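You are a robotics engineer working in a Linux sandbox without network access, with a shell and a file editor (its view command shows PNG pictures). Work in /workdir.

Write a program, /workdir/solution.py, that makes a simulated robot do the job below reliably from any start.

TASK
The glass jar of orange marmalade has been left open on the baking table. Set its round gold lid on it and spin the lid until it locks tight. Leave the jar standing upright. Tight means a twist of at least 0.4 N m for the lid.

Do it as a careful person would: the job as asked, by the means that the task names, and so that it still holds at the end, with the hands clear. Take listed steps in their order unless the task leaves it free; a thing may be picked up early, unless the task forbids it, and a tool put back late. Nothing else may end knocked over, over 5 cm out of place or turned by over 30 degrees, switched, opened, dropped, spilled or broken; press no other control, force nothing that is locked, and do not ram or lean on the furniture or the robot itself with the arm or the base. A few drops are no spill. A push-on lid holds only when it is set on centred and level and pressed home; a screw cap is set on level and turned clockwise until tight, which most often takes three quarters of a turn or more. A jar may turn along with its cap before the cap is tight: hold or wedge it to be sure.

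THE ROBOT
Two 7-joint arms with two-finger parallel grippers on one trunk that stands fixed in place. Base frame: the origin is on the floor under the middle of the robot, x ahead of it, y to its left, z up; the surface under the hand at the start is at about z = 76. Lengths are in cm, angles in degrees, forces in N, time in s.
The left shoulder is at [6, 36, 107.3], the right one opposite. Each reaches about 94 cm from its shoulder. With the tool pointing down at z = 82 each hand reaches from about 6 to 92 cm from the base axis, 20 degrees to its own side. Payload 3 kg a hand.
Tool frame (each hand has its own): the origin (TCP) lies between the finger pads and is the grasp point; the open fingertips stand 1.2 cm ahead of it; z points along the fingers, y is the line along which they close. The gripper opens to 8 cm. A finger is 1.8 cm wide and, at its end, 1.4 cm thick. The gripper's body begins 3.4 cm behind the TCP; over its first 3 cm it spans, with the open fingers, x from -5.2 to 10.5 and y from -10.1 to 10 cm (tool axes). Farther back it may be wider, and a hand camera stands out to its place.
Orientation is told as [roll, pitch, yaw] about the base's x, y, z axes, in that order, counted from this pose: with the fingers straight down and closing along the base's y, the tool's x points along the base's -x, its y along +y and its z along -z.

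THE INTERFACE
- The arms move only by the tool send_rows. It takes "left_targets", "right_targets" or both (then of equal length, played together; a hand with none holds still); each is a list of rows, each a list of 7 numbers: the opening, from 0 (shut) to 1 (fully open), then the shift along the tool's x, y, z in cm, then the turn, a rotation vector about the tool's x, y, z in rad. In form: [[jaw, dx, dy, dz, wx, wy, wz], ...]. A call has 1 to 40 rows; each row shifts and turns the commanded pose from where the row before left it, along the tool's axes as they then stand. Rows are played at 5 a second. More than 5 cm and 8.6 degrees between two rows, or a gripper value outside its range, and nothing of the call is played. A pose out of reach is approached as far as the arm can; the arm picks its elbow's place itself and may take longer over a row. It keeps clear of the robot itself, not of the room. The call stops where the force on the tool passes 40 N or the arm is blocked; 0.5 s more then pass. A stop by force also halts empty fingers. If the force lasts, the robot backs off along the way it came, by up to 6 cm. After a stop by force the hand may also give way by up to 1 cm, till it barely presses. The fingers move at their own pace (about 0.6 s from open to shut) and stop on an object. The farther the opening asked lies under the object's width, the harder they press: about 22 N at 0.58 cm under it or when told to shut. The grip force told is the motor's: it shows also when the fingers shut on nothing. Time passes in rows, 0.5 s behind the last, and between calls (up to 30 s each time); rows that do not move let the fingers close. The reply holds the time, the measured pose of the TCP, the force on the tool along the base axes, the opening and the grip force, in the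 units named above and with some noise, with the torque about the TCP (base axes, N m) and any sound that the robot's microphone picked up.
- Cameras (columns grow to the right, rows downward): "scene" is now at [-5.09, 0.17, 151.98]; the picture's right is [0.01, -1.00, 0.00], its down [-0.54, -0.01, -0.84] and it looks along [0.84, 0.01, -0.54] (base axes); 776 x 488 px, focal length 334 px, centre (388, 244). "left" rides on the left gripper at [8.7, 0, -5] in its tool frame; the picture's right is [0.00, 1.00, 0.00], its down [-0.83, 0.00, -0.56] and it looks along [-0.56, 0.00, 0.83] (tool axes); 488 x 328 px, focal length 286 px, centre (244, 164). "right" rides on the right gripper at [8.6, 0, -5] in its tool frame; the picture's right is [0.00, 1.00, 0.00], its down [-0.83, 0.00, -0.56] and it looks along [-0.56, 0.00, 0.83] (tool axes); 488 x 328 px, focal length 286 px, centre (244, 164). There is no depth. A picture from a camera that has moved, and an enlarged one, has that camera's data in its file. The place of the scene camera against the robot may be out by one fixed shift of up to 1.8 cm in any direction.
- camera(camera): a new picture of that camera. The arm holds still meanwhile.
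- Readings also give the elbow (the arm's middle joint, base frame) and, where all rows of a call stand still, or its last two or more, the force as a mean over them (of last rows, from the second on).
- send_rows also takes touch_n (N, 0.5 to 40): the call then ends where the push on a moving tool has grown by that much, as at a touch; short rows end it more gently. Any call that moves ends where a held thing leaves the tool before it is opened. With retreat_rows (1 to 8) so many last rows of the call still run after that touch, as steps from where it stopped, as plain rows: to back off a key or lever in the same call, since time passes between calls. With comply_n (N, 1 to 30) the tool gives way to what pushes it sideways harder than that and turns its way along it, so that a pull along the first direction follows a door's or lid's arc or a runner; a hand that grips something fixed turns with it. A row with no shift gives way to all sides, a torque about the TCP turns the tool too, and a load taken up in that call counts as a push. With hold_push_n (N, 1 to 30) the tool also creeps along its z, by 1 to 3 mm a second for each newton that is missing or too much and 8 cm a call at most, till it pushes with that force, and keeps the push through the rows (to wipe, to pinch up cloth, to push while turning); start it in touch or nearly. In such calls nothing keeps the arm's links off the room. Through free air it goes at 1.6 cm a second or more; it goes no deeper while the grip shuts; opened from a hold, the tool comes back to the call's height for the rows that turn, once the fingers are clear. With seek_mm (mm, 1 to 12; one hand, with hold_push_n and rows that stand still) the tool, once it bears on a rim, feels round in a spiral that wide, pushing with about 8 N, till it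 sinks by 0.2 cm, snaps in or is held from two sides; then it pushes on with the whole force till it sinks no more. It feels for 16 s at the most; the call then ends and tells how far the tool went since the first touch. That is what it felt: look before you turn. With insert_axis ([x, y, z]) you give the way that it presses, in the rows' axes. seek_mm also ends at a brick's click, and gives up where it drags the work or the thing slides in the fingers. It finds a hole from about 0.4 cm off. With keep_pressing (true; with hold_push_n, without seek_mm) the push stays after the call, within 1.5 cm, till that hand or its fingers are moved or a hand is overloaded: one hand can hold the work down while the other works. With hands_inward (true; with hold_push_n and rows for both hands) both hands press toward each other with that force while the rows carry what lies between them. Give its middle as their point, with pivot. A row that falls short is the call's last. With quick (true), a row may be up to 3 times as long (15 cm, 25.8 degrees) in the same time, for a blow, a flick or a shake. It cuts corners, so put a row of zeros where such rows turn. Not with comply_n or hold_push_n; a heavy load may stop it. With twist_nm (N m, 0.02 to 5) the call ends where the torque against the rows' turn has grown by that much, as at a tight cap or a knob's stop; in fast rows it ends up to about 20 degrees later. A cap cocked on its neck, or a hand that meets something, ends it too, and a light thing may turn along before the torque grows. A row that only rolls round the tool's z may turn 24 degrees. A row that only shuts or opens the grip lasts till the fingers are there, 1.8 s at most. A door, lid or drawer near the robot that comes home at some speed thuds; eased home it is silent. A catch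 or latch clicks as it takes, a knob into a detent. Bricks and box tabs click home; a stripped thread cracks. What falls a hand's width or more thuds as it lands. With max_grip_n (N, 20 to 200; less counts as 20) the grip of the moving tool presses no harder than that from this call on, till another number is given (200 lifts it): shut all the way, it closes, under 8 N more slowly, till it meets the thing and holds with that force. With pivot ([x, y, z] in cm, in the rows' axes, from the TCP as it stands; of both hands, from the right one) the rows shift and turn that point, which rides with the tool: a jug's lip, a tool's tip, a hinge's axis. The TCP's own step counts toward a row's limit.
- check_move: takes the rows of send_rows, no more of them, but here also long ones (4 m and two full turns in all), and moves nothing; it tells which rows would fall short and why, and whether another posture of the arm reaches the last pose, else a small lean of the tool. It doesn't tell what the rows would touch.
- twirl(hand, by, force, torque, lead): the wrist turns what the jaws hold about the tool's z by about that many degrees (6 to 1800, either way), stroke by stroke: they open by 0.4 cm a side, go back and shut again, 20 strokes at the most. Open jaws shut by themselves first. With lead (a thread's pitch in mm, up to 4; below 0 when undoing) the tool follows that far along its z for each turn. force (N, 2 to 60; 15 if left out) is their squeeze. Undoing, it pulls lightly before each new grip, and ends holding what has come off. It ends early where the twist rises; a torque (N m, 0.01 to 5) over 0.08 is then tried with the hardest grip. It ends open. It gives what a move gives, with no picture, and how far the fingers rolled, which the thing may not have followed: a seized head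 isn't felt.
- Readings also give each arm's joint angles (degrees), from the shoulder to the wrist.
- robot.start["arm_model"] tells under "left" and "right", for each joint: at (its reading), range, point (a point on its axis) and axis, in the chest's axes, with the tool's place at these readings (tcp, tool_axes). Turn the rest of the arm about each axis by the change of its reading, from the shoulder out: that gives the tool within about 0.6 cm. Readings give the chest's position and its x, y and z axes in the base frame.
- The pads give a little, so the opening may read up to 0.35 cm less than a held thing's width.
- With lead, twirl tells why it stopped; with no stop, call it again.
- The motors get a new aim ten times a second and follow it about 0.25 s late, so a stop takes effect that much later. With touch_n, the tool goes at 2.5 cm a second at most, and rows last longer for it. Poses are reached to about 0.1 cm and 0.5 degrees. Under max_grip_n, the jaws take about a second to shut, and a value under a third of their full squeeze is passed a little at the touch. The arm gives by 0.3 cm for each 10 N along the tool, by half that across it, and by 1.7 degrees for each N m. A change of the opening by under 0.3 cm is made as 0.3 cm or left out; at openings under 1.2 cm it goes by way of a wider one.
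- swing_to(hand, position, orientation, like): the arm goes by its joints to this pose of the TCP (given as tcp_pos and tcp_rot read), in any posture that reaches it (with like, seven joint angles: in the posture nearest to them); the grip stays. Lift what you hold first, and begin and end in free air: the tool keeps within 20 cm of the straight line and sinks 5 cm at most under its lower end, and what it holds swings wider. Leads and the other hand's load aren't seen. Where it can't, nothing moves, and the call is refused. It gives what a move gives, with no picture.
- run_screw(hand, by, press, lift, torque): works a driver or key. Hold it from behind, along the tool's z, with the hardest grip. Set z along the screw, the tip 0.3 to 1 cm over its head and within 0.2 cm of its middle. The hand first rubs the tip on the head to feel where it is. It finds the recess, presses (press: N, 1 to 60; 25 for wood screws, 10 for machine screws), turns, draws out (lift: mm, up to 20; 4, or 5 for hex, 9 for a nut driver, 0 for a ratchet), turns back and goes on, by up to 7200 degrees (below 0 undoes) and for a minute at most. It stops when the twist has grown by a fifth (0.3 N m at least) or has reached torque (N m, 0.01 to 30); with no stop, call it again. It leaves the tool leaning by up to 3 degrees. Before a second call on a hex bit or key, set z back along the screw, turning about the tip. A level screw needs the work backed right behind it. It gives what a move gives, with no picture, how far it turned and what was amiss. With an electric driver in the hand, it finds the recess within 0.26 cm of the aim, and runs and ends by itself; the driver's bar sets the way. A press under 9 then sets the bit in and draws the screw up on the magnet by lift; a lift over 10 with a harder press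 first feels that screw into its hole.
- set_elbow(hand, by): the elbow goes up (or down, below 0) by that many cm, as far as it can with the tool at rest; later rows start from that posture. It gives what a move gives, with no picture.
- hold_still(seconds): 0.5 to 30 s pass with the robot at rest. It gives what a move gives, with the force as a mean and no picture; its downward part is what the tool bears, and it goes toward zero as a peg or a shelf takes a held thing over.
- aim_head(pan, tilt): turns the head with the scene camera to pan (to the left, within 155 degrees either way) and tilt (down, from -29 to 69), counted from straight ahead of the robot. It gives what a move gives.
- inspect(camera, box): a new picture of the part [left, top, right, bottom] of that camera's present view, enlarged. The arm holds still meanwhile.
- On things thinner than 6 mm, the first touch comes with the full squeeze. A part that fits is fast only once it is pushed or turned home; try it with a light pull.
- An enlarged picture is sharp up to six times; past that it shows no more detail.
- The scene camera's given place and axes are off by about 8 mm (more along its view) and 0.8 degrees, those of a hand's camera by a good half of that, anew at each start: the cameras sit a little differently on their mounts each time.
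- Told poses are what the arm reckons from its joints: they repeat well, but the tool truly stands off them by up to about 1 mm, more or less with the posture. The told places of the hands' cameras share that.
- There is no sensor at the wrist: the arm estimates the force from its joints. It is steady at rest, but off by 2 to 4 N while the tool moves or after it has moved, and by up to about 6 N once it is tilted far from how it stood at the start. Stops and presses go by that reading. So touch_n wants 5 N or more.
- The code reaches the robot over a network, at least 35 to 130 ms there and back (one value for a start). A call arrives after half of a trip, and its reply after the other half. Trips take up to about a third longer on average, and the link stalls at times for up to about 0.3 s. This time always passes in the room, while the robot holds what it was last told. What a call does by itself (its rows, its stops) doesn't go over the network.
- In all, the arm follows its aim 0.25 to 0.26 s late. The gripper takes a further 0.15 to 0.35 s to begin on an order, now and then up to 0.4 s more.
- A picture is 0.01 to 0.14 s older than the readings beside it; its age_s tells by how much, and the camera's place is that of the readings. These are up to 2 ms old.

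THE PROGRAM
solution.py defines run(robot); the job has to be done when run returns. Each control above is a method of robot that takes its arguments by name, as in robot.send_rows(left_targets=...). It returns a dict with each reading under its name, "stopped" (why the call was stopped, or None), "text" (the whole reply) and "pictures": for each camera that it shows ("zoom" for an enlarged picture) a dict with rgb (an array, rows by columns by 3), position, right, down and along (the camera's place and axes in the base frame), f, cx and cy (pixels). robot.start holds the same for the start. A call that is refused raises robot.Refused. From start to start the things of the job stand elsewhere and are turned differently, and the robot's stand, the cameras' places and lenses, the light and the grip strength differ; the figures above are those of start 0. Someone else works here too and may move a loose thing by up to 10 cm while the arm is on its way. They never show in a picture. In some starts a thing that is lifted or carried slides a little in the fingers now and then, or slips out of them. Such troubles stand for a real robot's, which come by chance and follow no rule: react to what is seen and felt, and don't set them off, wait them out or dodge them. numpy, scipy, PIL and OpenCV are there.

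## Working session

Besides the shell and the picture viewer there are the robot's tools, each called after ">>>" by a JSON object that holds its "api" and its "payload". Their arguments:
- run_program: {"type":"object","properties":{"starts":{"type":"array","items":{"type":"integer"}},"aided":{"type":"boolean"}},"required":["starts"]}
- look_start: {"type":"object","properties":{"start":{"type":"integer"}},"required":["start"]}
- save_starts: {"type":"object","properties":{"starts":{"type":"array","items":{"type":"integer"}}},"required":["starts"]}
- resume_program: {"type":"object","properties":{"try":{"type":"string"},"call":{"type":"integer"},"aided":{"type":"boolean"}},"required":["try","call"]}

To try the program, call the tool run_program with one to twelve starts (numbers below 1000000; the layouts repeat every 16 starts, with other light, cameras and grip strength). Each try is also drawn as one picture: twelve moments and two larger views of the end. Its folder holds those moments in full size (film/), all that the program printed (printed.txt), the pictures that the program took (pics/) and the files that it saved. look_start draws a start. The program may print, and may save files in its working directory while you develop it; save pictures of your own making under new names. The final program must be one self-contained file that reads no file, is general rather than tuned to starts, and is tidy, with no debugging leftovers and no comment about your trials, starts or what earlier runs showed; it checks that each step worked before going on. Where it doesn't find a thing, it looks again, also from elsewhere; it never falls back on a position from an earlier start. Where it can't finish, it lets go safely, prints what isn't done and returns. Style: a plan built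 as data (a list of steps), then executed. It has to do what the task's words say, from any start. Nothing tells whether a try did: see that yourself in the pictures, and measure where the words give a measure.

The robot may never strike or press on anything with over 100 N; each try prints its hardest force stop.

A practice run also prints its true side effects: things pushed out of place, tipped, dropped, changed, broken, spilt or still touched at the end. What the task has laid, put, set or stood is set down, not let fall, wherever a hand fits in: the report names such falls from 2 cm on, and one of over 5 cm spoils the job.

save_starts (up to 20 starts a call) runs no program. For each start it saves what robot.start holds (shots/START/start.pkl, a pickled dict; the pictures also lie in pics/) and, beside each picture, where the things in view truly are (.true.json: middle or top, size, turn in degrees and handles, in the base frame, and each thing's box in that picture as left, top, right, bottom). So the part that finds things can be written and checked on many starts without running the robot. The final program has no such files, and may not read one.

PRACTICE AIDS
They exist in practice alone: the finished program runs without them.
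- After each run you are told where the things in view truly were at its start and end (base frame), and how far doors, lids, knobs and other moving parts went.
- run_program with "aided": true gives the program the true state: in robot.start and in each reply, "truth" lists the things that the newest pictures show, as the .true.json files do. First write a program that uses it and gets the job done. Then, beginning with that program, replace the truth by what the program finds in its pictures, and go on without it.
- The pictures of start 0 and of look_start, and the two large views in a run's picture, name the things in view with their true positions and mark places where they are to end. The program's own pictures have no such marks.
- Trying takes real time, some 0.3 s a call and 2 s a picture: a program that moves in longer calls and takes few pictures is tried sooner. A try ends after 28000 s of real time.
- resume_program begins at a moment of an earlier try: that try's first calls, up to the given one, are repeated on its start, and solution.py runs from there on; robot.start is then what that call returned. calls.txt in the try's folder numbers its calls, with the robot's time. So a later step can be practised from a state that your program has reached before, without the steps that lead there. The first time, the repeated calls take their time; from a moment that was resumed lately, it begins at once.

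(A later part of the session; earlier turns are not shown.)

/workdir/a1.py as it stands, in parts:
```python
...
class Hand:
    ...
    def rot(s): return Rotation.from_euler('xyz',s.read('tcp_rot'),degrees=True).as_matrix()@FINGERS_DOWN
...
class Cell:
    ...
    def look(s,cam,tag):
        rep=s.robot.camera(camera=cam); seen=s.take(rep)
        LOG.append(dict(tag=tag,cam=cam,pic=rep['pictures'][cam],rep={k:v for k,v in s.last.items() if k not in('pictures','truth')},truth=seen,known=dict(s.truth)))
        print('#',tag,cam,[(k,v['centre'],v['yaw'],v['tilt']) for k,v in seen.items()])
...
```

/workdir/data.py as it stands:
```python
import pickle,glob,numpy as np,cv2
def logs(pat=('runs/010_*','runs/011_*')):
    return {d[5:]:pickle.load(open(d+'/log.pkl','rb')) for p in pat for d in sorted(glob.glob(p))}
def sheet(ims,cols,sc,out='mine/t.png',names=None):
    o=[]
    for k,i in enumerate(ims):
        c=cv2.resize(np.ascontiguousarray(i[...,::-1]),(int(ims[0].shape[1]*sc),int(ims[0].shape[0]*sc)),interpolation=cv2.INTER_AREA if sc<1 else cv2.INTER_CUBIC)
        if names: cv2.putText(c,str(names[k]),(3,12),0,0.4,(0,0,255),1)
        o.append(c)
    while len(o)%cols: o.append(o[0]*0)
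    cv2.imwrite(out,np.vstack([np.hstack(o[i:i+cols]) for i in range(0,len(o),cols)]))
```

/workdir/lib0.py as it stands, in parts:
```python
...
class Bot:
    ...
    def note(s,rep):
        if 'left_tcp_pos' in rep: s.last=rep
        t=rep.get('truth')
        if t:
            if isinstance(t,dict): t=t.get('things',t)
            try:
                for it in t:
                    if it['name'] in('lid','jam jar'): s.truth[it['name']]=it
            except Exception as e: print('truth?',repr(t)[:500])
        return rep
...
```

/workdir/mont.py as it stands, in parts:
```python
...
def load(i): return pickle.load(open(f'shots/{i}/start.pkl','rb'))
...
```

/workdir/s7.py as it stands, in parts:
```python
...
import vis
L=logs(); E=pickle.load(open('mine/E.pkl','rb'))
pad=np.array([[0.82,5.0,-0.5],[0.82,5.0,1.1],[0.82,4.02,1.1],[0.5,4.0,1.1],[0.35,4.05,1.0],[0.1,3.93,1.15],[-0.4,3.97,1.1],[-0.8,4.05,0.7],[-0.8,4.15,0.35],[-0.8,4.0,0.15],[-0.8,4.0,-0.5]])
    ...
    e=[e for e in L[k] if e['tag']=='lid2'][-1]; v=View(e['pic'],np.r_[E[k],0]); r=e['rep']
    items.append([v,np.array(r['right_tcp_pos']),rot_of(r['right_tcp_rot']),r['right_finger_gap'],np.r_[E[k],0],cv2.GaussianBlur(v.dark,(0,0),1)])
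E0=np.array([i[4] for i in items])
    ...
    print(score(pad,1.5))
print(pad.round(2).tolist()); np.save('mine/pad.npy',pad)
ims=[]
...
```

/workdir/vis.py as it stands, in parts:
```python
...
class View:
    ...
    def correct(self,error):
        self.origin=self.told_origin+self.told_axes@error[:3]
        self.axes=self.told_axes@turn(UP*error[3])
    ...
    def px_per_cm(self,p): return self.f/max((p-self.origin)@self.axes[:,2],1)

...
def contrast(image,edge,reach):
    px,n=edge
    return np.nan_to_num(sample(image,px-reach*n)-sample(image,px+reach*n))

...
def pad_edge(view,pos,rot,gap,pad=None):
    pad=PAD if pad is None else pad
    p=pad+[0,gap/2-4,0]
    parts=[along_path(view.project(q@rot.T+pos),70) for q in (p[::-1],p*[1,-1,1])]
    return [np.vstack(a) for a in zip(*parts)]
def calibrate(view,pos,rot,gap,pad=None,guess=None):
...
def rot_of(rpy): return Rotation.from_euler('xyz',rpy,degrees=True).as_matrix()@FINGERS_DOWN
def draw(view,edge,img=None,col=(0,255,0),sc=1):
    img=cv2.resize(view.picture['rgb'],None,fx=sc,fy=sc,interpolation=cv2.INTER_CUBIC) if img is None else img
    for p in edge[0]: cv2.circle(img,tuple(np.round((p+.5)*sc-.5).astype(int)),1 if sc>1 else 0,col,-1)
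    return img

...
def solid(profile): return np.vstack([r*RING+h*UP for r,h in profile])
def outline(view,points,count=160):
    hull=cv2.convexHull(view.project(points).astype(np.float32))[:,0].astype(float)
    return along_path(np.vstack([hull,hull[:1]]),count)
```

View /workdir/mine/t.png

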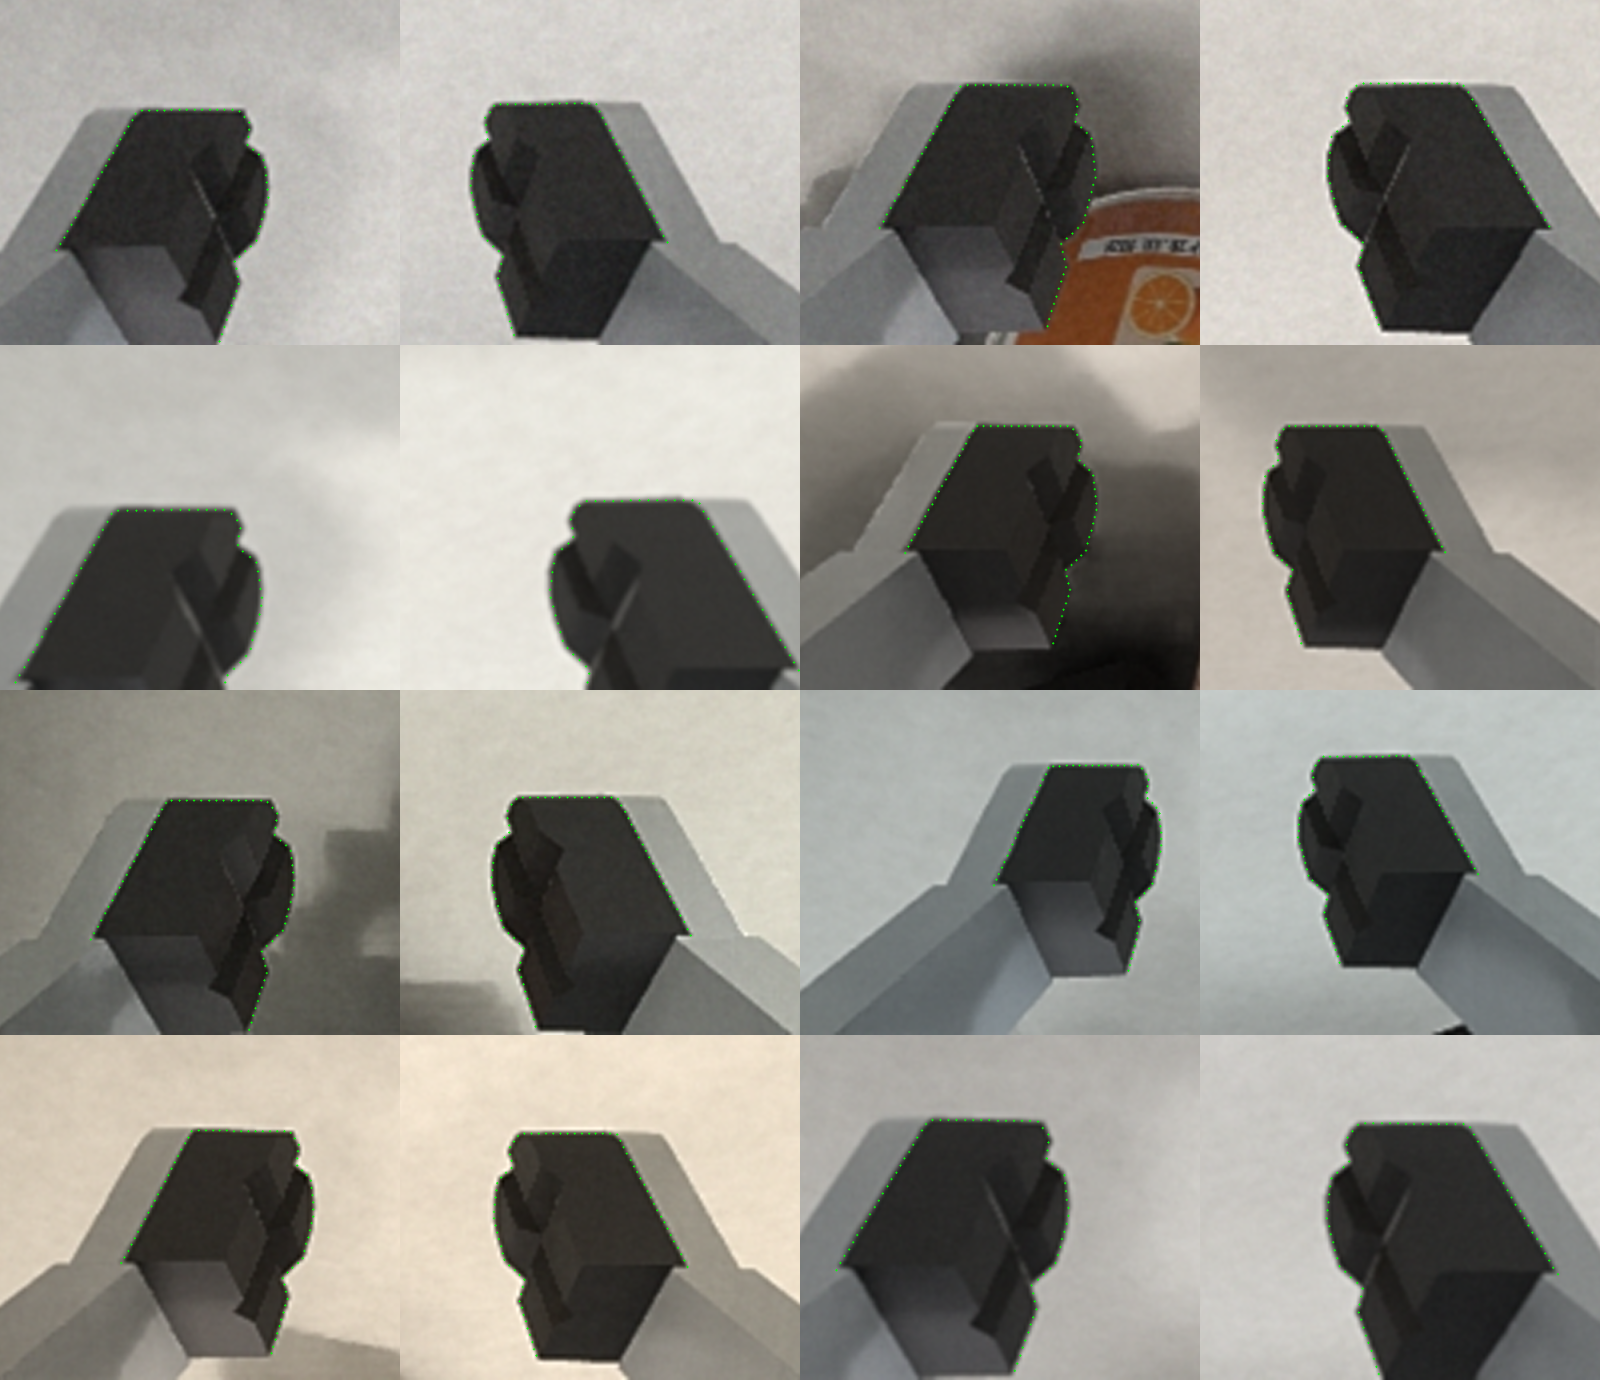

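```bash
cd /workdir && cat > s8.py <<'E'
from data import *; from vis import *
import itertools,time
L=logs(); E=pickle.load(open('mine/E.pkl','rb'))
pad=np.load('mine/pad.npy').round(2)
def cal(view,pos,rot):
    def edge(e):
        view.correct(e); return pad_edge(view,pos,rot,8,pad)
    soft=cv2.GaussianBlur(view.dark,(0,0),3)
    g=np.arange(-1.2,1.3,0.24)
    starts=[np.array([a,b,c,0]) for a in g for b in g for c in np.arange(-2.8,2.9,0.4)]
    sc=[np.tanh(contrast(soft,edge(e),5)/.6).mean() for e in starts]
    return max((fit(view.dark,edge,starts[i],[.03,.03,.06,.006],(4,2,1.5),0.6) for i in np.argsort(sc)[-3:]),key=lambda r:r[1])
C={}
for k in L:
    st=pickle.load(open('shots/%s/start.pkl'%k.split('start')[1],'rb'))
    for cam in('left','right'):
        o=[]
        for e in [dict(tag='start',cam=cam,pic=st['pictures'][cam],rep=st)]+L[k]:
            if e['cam']==cam and e['tag'] in('start','survey','jar1','jar2','lid1','lid2'):
                r=e['rep']; x,s=cal(View(e['pic']),np.array(r[cam+'_tcp_pos']),rot_of(r[cam+'_tcp_rot'])); o.append((e['tag'],x,s))
        ref=o[-1][1]; C[k,cam]=ref
        print(k[4:],cam[0],ref.round(2),' '.join('%s %.2f/%.2f'%(t,np.abs(x-ref)[:3].max(),s) for t,x,s in o))
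pickle.dump(C,open('mine/C.pkl','wb'))
E
time python s8.py
```

```text
start1 l [ 0.08 -0.14  0.5   0.01] start 0.17/0.77 survey 0.18/0.78 jar1 0.05/0.75 jar2 0.00/0.77
start1 r [ 0.27  0.09 -0.01  0.01] start 0.15/0.90 survey 0.15/0.85 lid1 0.10/0.78 lid2 0.00/0.89
start2 l [0.37 0.28 0.07 0.  ] start 0.08/0.87 survey 0.08/0.86 jar1 0.04/0.88 jar2 0.00/0.87
start2 r [-0.18  0.36  0.43 -0.  ] start 0.08/0.89 survey 0.07/0.86 lid1 0.99/0.53 lid2 0.00/0.77
start6 l [-0.03 -0.06  0.42 -0.  ] start 0.14/0.79 survey 0.15/0.81 jar1 0.02/0.78 jar2 0.00/0.78
start6 r [ 0.06 -0.04  1.04  0.01] start 0.10/0.75 survey 0.09/0.70 lid1 1.08/0.41 lid2 0.00/0.74
start0 l [0.37 0.67 0.65 0.  ] start 0.18/0.81 survey 0.20/0.84 jar1 0.05/0.86 jar2 0.00/0.83
start0 r [ 0.25  0.17 -0.52 -0.  ] start 0.06/0.86 survey 0.04/0.86 lid1 0.07/0.71 lid2 0.00/0.77
start11 l [-0.01  0.27 -0.17 -0.  ] start 0.15/0.84 survey 0.14/0.85 jar1 0.02/0.88 jar2 0.00/0.86
start11 r [ 0.14  0.04 -0.09  0.01] start 0.08/0.88 survey 0.05/0.85 lid1 0.02/0.87 lid2 0.00/0.89
start12 l [ 0.12 -0.61  0.69  0.  ] start 0.13/0.59 survey 0.17/0.59 jar1 0.06/0.58 jar2 0.00/0.61
start12 r [-0.3   0.11 -1.4   0.01] start 0.03/0.85 survey 0.01/0.85 lid1 0.12/0.53 lid2 0.00/0.90
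start13 l [0.17 0.05 0.15 0.  ] start 0.05/0.85 survey 0.06/0.86 jar1 0.03/0.88 jar2 0.00/0.85
start13 r [-0.13  0.01 -0.33 -0.  ] start 0.11/0.86 survey 0.07/0.86 lid1 0.06/0.79 lid2 0.00/0.90
start14 l [-0.04 -0.6   0.05 -0.  ] start 0.16/0.70 survey 0.15/0.72 jar1 0.02/0.72 jar2 0.00/0.73
start14 r [-0.01  0.6   0.79 -0.  ] start 0.05/0.80 survey 0.05/0.82 lid1 0.92/0.51 lid2 0.00/0.88
start15 l [-0.24 -0.55 -0.23 -0.  ] start 0.06/0.80 survey 0.07/0.81 jar1 0.12/0.82 jar2 0.00/0.80
start15 r [-0.11 -0.34  0.85 -0.  ] start 0.07/0.74 survey 0.05/0.73 lid1 0.09/0.57 lid2 0.00/0.77
start3 l [ 0.46  0.24 -0.17 -0.01] start 0.19/0.86 survey 0.20/0.81 jar1 0.05/0.81 jar2 0.00/0.76
start3 r [-0.09  0.43  0.28 -0.01] start 0.10/0.89 survey 0.07/0.86 lid1 0.03/0.68 lid2 0.00/0.90
start4 l [ 0.21  0.31  0.81 -0.  ] start 0.14/0.82 survey 0.19/0.81 jar1 0.04/0.80 jar2 0.00/0.83
start4 r [-0.3  -0.28  1.11  0.01] start 0.05/0.65 survey 0.11/0.66 lid1 2.01/0.33 lid2 0.00/0.71
start5 l [-0.7   0.02  0.29 -0.  ] start 0.17/0.79 survey 0.16/0.80 jar1 0.08/0.81 jar2 0.00/0.81
start5 r [-0.47  0.09  0.14 -0.  ] start 0.13/0.81 survey 0.09/0.81 lid1 1.41/0.45 lid2 0.00/0.87
start7 l [0.1  0.19 0.66 0.01] start 0.14/0.81 survey 0.13/0.81 jar1 0.03/0.78 jar2 0.00/0.80
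start7 r [ 0.05  0.35 -0.39  0.  ] start 0.07/0.87 survey 0.04/0.85 lid1 0.04/0.75 lid2 0.00/0.81
start8 l [-0.1  -0.22 -0.21  0.  ] start 0.16/0.89 survey 0.15/0.88 jar1 0.09/0.85 jar2 0.00/0.81
start8 r [ 0.08 -0.02  0.02 -0.  ] start 0.11/0.87 survey 0.12/0.82 lid1 0.63/0.54 lid2 0.00/0.89
start9 l [0.24 0.11 0.13 0.01] start 0.16/0.83 survey 0.14/0.83 jar1 0.05/0.85 jar2 0.00/0.83
start9 r [ 0.67 -0.14 -0.73 -0.  ] start 0.05/0.84 survey 0.04/0.82 lid1 0.07/0.77 lid2 0.00/0.77
real	0m48.553s
user	0m47.849s
sys	0m0.421s
```

```bash
cd /workdir && cat > s9.py <<'E'
from data import *; from vis import *
L=logs(); C=pickle.load(open('mine/C.pkl','rb')); E=pickle.load(open('mine/E.pkl','rb'))
pad=np.load('mine/pad.npy').round(2)
import collections
D=collections.defaultdict(list);M=collections.defaultdict(list)
for k in L:
    st=pickle.load(open('shots/%s/start.pkl'%k.split('start')[1],'rb'))
    for cam in('left','right'):
        m0=None
        for e in [dict(tag='start',cam=cam,pic=st['pictures'][cam],rep=st)]+L[k]:
            if e['cam']==cam and e['tag'] in('start','survey','jar1','jar2','jar3','lid2','end','closed'):
                r=e['rep']; v=View(e['pic']); pos,rot=np.array(r[cam+'_tcp_pos']),rot_of(r[cam+'_tcp_rot'])
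                if r[cam+'_finger_gap']<7.9: continue
                x,s=calibrate(v,pos,rot,8,pad,guess=C[k,cam])
                D[cam,e['tag']].append(np.r_[x-C[k,cam],s])
                m=np.r_[(v.told_origin-pos)@rot,Rotation.from_matrix(rot.T@v.told_axes).as_rotvec(degrees=True)]
                m0=m if m0 is None else m0
                M[cam,e['tag']].append(m-m0)
for k in D: print(k,np.median(D[k],0).round(2),np.std(D[k],0).round(2),'mount',np.mean(M[k],0).round(2),np.std(M[k],0).round(2))
print(np.array([C[k,'right'][:3]-E[k] for k in L]).mean(0))
E
time python s9.py
```

```text
('left', 'start') [ 0.04 -0.03  0.04 -0.    0.95] [0.11 0.09 0.06 0.   0.08] mount [0. 0. 0. 0. 0. 0.] [0. 0. 0. 0. 0. 0.]
('left', 'survey') [ 0.04 -0.08  0.04 -0.    0.95] [0.12 0.09 0.05 0.   0.08] mount [ 0.    0.   -0.   -0.    0.01 -0.01] [0.02 0.03 0.02 0.04 0.05 0.03]
('left', 'jar1') [ 0.01 -0.   -0.   -0.    0.94] [0.04 0.04 0.04 0.   0.08] mount [ 0.04 -0.    0.07  0.03 -0.01  0.01] [0.09 0.11 0.05 0.06 0.13 0.08]
('left', 'jar2') [-0.    0.   -0.01 -0.    0.94] [0.01 0.01 0.01 0.   0.07] mount [ 0.03  0.01  0.08  0.02 -0.03 -0.02] [0.08 0.11 0.07 0.06 0.13 0.08]
('left', 'jar3') [ 0.01  0.04 -0.02 -0.    0.94] [0.04 0.04 0.04 0.   0.07] mount [ 0.07  0.01  0.1   0.04 -0.02  0.02] [0.08 0.12 0.06 0.09 0.13 0.12]
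('left', 'end') [-0.02  0.02 -0.   -0.    0.94] [0.04 0.03 0.03 0.   0.07] mount [ 0.06  0.02  0.07 -0.    0.03  0.06] [0.07 0.12 0.07 0.09 0.15 0.08]
('right', 'start') [ 0.02 -0.01  0.    0.    0.98] [0.07 0.06 0.04 0.   0.07] mount [0. 0. 0. 0. 0. 0.] [0. 0. 0. 0. 0. 0.]
('right', 'survey') [ 0.01  0.01  0.01 -0.    0.98] [0.06 0.04 0.05 0.   0.07] mount [ 0.01  0.01  0.01 -0.01  0.02 -0.  ] [0.02 0.02 0.04 0.06 0.1  0.04]
('right', 'lid2') [ 0.    0.01 -0.02 -0.    0.98] [0.01 0.01 0.01 0.   0.06] mount [-0.01  0.02  0.02 -0.01  0.05  0.01] [0.06 0.07 0.02 0.13 0.12 0.05]
('right', 'closed') [ 0.02 -0.   -0.01  0.    0.96] [0.05 0.03 0.03 0.01 0.17] mount [-0.    0.   -0.02  0.02  0.03 -0.02] [0.06 0.07 0.03 0.11 0.1  0.05]
[-0.00252495  0.00676357  0.01075366]
real	0m5.022s
user	0m4.821s
sys	0m0.232s
```

```bash
cd /workdir && cat >> data.py <<'E'
def mounts(L):
    from vis import View,rot_of,calibrate
    C=pickle.load(open('mine/C.pkl','rb')); out={}
    for k in L:
        kk=[c[0] for c in C if c[0].split('start')[1]==k.split('start')[1]][0]
        base=pickle.load(open('runs/'+kk+'/log.pkl','rb')) if kk not in L else L[kk]
        for cam,tag in(('left','jar2'),('right','lid2')):
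            e=[e for e in base if e['tag']==tag][-1]; r=e['rep']; v=View(e['pic'],C[kk,cam]); pos,rot=np.array(r[cam+'_tcp_pos']),rot_of(r[cam+'_tcp_rot'])
            out[k,cam]=((v.origin-pos)@rot,rot.T@v.axes)
    return out
def view_of(e,M,k):
    from vis import View,rot_of
    v=View(e['pic']); cam=e['cam']
    if cam!='scene':
        r=e['rep']; pos,rot=np.array(r[cam+'_tcp_pos']),rot_of(r[cam+'_tcp_rot']); v.origin=pos+rot@M[k,cam][0]; v.axes=rot@M[k,cam][1]
    return v
E
cat > s10.py <<'E'
from data import *; from vis import *
L=logs(); M=mounts(L)
items=[]
for k in L:
    for e in L[k]:
        if e['cam']=='left' and e['tag'] in('survey','jar1','jar2','jar3'):
            v=view_of(e,M,k); P=np.array(e['known']['jam jar']['centre']); P[2]=76
            items.append((k,e['tag'],v,P,cv2.GaussianBlur(v.orange,(0,0),1.5)))
def prof(q): return [(q[0],q[1]),(q[2],q[3]),(q[2],q[4]),(q[5],q[6])]
q=np.array([3.1,0.2,3.4,0.7,6.3,3.1,6.8])
def cost(q):
    S=solid(prof(q)); return -np.mean([np.tanh(contrast(soft,outline(v,S+P,100),2)/.5).mean() for k,t,v,P,soft in items])
r=minimize(cost,q,method='Nelder-Mead',options=dict(initial_simplex=np.vstack([q,q+np.eye(7)*.15]),xatol=.01,fatol=1e-4)); q=r.x; print(q.round(2),r.fun)
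S=solid(prof(q)); ims=[]
import collections; D=collections.defaultdict(list)
for k,t,v,P,soft in items:
    u=1/v.px_per_cm(P); x,s=fit(v.orange,lambda d:outline(v,S+P+np.r_[d,0]),[0,0],[u,u],(8,4,2))
    h=np.radians(-65); D[t].append([x@[np.cos(h),np.sin(h)],x@[-np.sin(h),np.cos(h)],s])
    if len(ims)<16: ims.append(draw(v,outline(v,S+P+np.r_[x,0]),sc=2))
for t in D: print(t,np.mean(D[t],0).round(2),np.std(D[t],0).round(2),np.abs(D[t]).max(0).round(2),np.min(D[t],0).round(2))
sheet(ims,4,.42)
E
time python s10.py
```

```text
[3.27 0.29 3.04 1.29 6.43 2.13 6.97] -0.4960952401161194
survey [0.43 0.08 0.49] [0.95 0.26 0.15] [3.07 0.64 0.76] [-0.1  -0.51  0.25]
jar1 [ 0.01 -0.07  0.54] [0.14 0.1  0.06] [0.39 0.28 0.63] [-0.19 -0.28  0.41]
jar2 [ 0.02 -0.07  0.58] [0.14 0.07 0.05] [0.35 0.21 0.67] [-0.18 -0.21  0.5 ]
jar3 [-0.01 -0.05  0.51] [0.09 0.06 0.06] [0.15 0.19 0.58] [-0.13 -0.19  0.38]
real	0m6.727s
user	0m5.976s
sys	0m0.873s
```

View /workdir/mine/t.png

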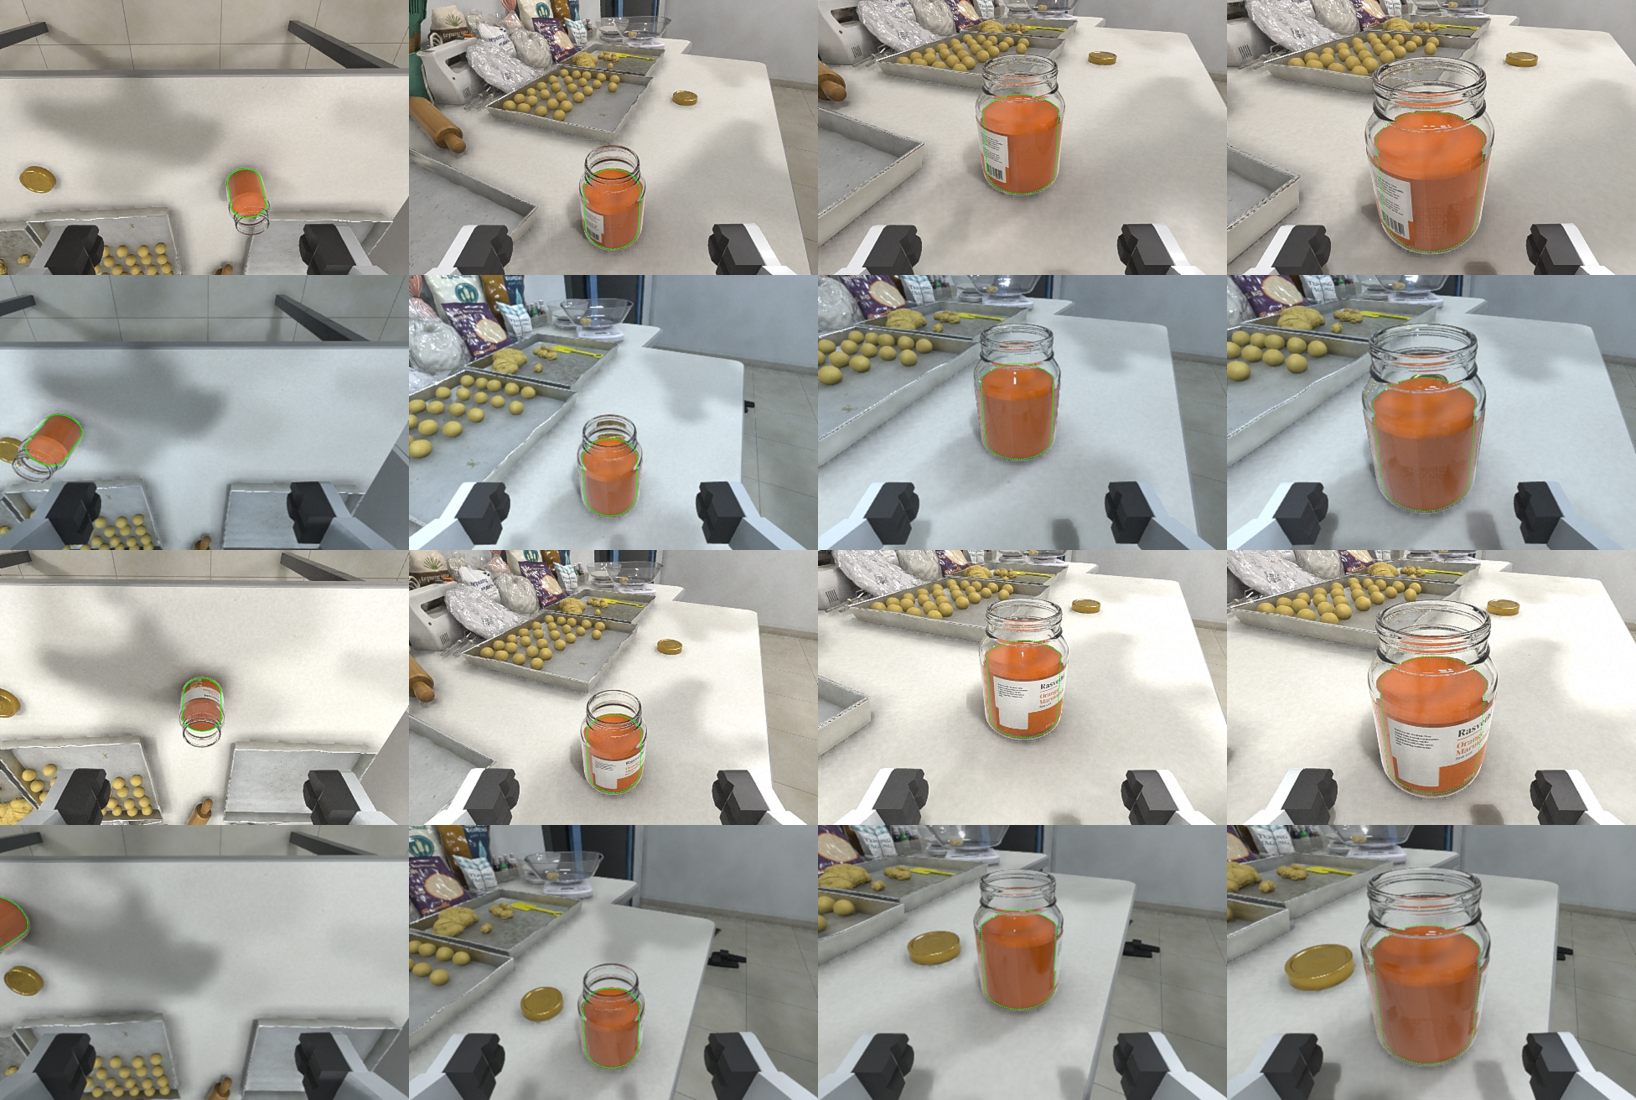

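```bash
cd /workdir && cat > s11.py <<'E'
from data import *; from vis import *
L=logs(); M=mounts(L)
items=[]
for k in L:
    e=[e for e in L[k] if e['tag']=='jarheld'][-1]
    v=view_of(e,M,k); P=np.array(e['known']['jam jar']['centre']); P[2]=76
    items.append([k,v,P,np.zeros(3),cv2.GaussianBlur(v.dark,(0,0),1)])
def rim(v,P,q):
    a=outline(v,solid([(q[0],q[1]),(q[2],q[3])])+P,160); b=outline(v,solid([(q[4],q[5])])+P,120)
    return np.vstack([a[0],b[0]]),np.vstack([a[1],-b[1]])
q=np.array([2.65,10.25,2.7,10.05,2.45,10.25])
def cost(q,r): return -np.mean([np.tanh(contrast(soft,rim(v,P+v.axes@x,q),r)/.6).mean() for k,v,P,x,soft in items])
for it in range(4):
    r=minimize(cost,q,args=(3 if it<2 else 1.5,),method='Nelder-Mead',options=dict(initial_simplex=np.vstack([q,q+np.eye(6)*.06]),xatol=.004,fatol=1e-4)); q=r.x; print(q.round(3),r.fun)
    sc=[]
    for I in items:
        k,v,P,x,soft=I; I[3],s=fit(v.dark,lambda d:rim(v,P+v.axes@d,q),x,[.03,.03,.06],(4,2.5,1.5),.6); sc.append(s)
    X=np.array([I[3] for I in items]); print(X.mean(0).round(2),X.std(0).round(2),np.round(sc,2))
    for I in items: I[3]=I[3]-X.mean(0)
sheet([draw(v,rim(v,P+v.axes@(x+X.mean(0)),q),sc=3)[280:,250:1250] for k,v,P,x,soft in items[:6]],2,.8)
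E
time python s11.py
```

```text
[ 2.727 10.301  2.531 10.126  2.466 10.251] -0.5160844326019287
[0.03 0.01 0.02] [0.05 0.04 0.05] [0.52 0.53 0.63 0.49 0.6  0.62 0.56 0.58 0.58 0.48 0.5  0.53 0.58 0.69
 0.48]
[ 2.725 10.312  2.528 10.153  2.469 10.248] -0.6495206952095032
[0.03 0.02 0.03] [0.05 0.04 0.05] [0.52 0.52 0.63 0.46 0.6  0.59 0.57 0.57 0.59 0.48 0.49 0.53 0.58 0.67
 0.48]
[ 2.722 10.286  2.563 10.149  2.479 10.276] -0.5195817947387695
[ 0.03 -0.   -0.  ] [0.05 0.04 0.05] [0.58 0.51 0.65 0.53 0.58 0.68 0.56 0.62 0.53 0.46 0.53 0.57 0.55 0.72
 0.47]
[ 2.722 10.285  2.536 10.203  2.486 10.288] -0.5287414789199829
[ 0.03  0.   -0.  ] [0.05 0.04 0.05] [0.59 0.51 0.65 0.53 0.56 0.7  0.55 0.62 0.53 0.46 0.54 0.58 0.55 0.72
 0.48]
real	0m4.912s
user	0m4.819s
sys	0m0.280s
```

View /workdir/mine/t.png

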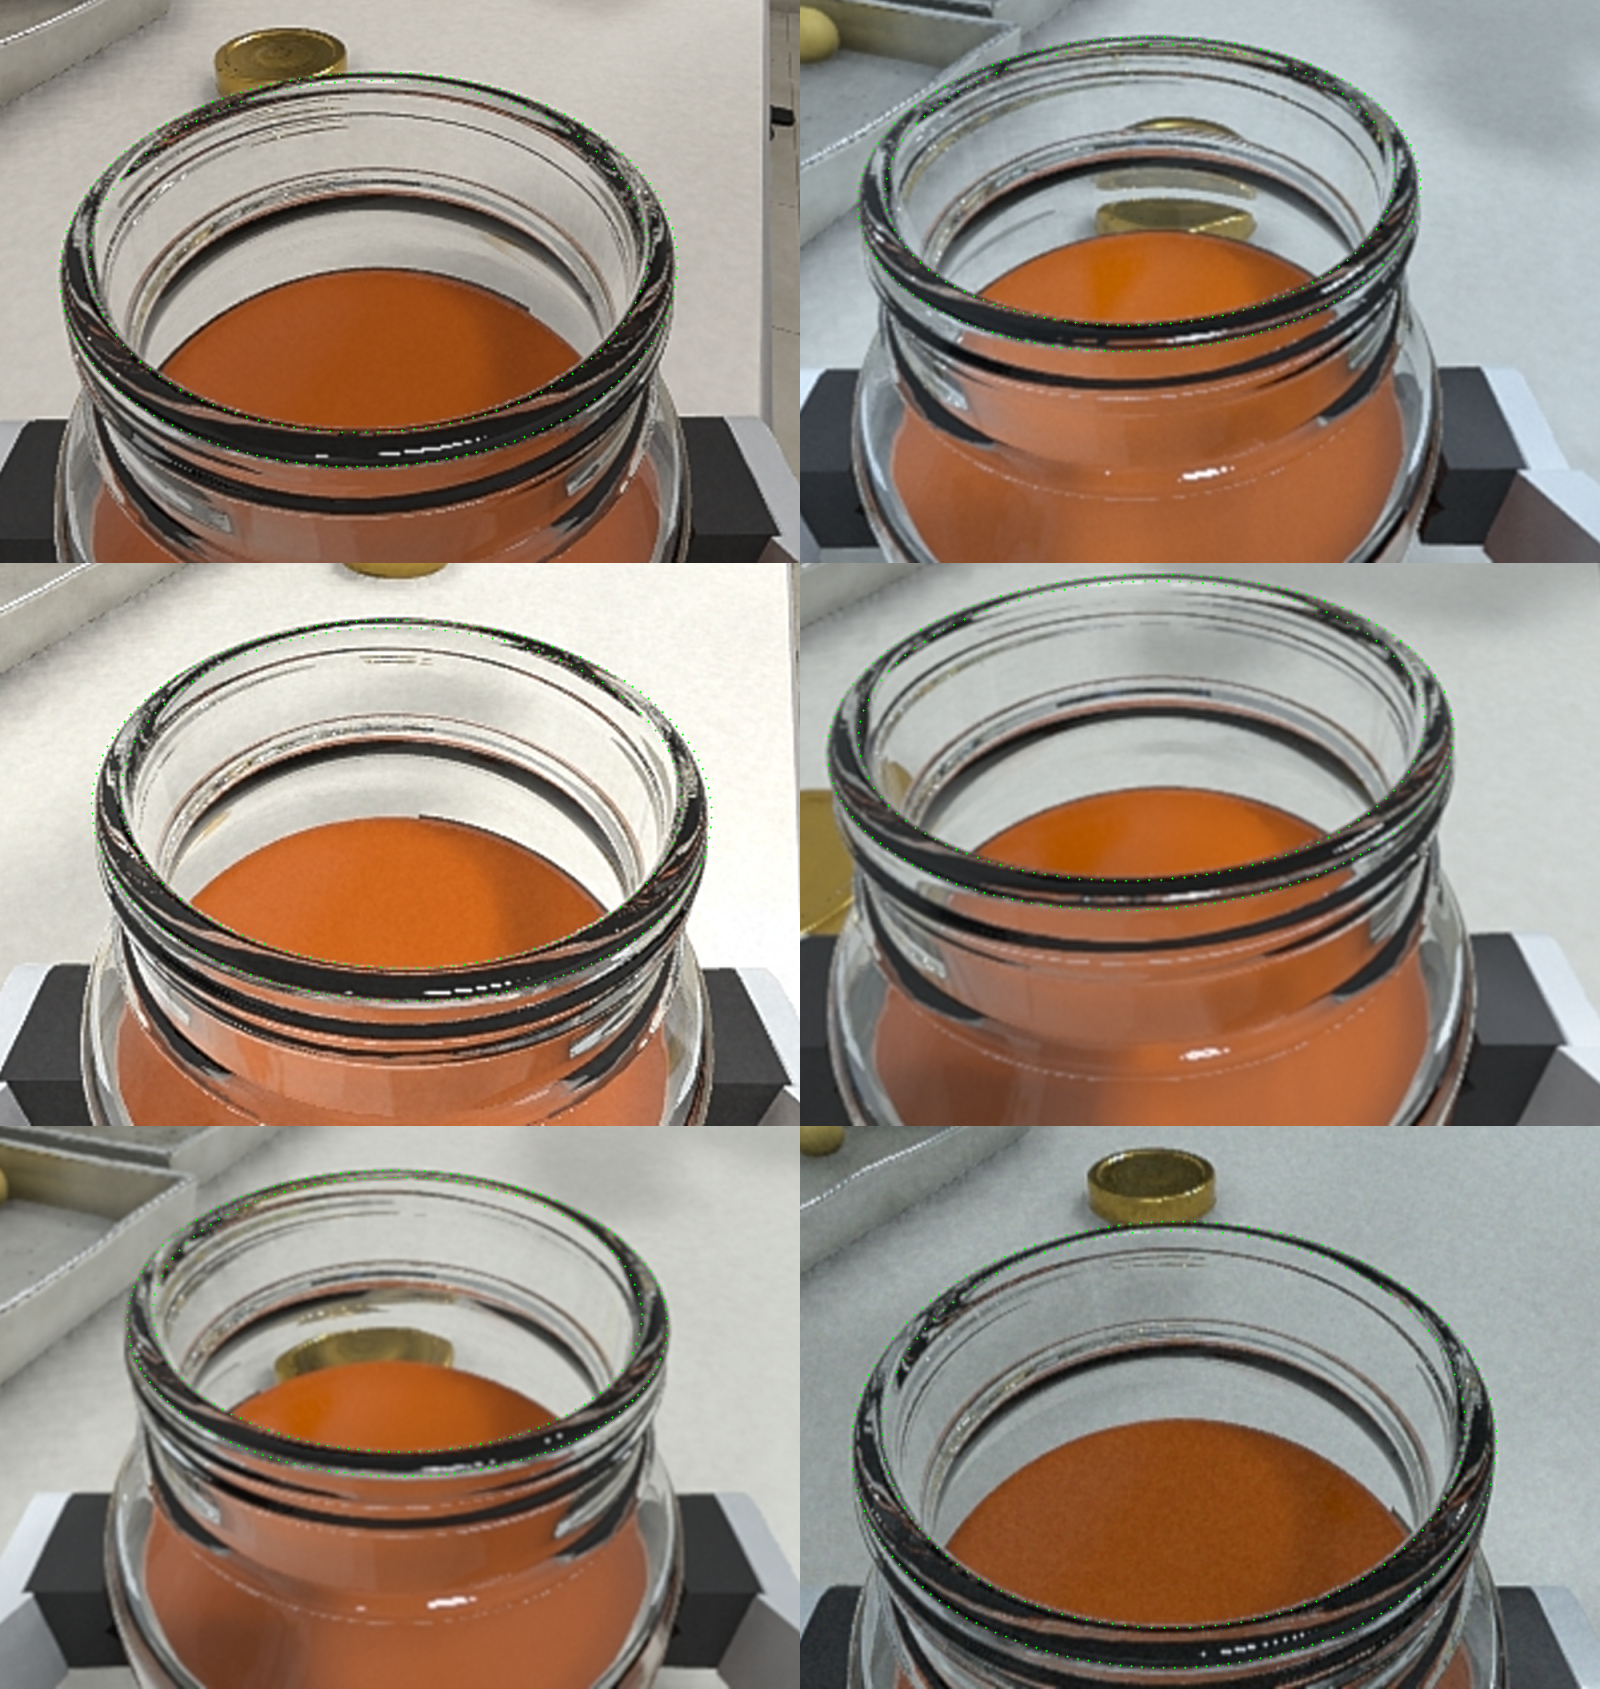

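```bash
cd /workdir && cat > s12.py <<'E'
from data import *; from vis import *
import collections
L=logs(); M=mounts(L)
def rim(v,P):
    a=outline(v,2.72*RING+P,160); b=outline(v,2.48*RING+P,120)
    return np.vstack([a[0],b[0]]),np.vstack([a[1],-b[1]])
h=np.radians(-65); H=np.array([[np.cos(h),np.sin(h),0],[-np.sin(h),np.cos(h),0],[0,0,1]])
R0={}
for k in L:
    e=[e for e in L[k] if e['tag']=='jarheld'][-1]
    v=view_of(e,M,k); P=np.array(e['known']['jam jar']['centre']); P[2]=86.29
    x,s=fit(v.dark,lambda d:rim(v,P+v.axes@d),[0,0,0],[.03,.03,.06],(6,3,1.5),.6); R0[k]=(P+v.axes@x-np.array(e['rep']['left_tcp_pos']),P,e['rep']['left_tcp_pos'])
for name,pr in(('a',[(3.0,-0.68),(2.96,0.5),(2.8,0.68)]),('b',[(3.02,-0.65),(2.94,0.62)]),('c',[(3.0,-0.66),(2.95,0.45),(2.9,0.6),(2.78,0.69)])):
  S=solid(pr); D=collections.defaultdict(list); ims=[]
  for k in L:
    for e in L[k]:
        if e['cam']=='left' and e['tag'] in('hover','on','closed'):
            v=view_of(e,M,k); P=np.array(e['known']['lid']['centre']); J=np.array(e['known']['jam jar']['centre']); J[2]=86.29
            ed=lambda d:outline(v,S+P+v.axes@d)
            x,s=fit(v.gold,ed,[0,0,0],[.03,.03,.06],(12,6))
            x,s=fit(v.yellow,ed,x,[.03,.03,.06],(3,1.5),.12)
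            rel=P+v.axes@x-(R0[k][0]+e['rep']['left_tcp_pos']); true=P-J
            if e['tag']!='hover': true[:2]=0
            D[e['tag']].append(np.r_[H@(rel-true),s])
            if e['tag']=='hover': ims.append(draw(v,ed(x),sc=2))
  for t in D: print(name,t,np.mean(D[t],0).round(2),np.std(D[t],0).round(3),np.abs(D[t]-np.mean(D[t],0)).max(0).round(2))
sheet(ims[:12],3,.55)
E
time python s12.py
```

```text
a hover [ 0.12 -0.01 -0.04  0.39] [0.057 0.038 0.031 0.037] [0.11 0.1  0.06 0.07]
a on [ 0.08 -0.01 -0.03  0.45] [0.09  0.048 0.04  0.064] [0.33 0.18 0.09 0.22]
a closed [ 0.06 -0.01  0.03  0.61] [0.052 0.011 0.036 0.065] [0.16 0.02 0.06 0.18]
b hover [ 0.14 -0.01 -0.02  0.4 ] [0.215 0.093 0.043 0.058] [0.78 0.32 0.12 0.15]
b on [ 0.11 -0.01 -0.06  0.47] [0.12  0.034 0.041 0.07 ] [0.44 0.12 0.09 0.25]
b closed [ 0.09 -0.01 -0.    0.65] [0.052 0.011 0.036 0.061] [0.16 0.03 0.06 0.17]
c hover [ 0.1  -0.01 -0.04  0.39] [0.055 0.036 0.032 0.038] [0.1  0.09 0.06 0.08]
c on [ 0.07 -0.01 -0.03  0.46] [0.094 0.048 0.04  0.069] [0.34 0.17 0.09 0.24]
c closed [ 0.05 -0.01  0.04  0.63] [0.051 0.01  0.036 0.063] [0.16 0.02 0.06 0.17]
real	0m7.233s
user	0m7.045s
sys	0m0.331s
```

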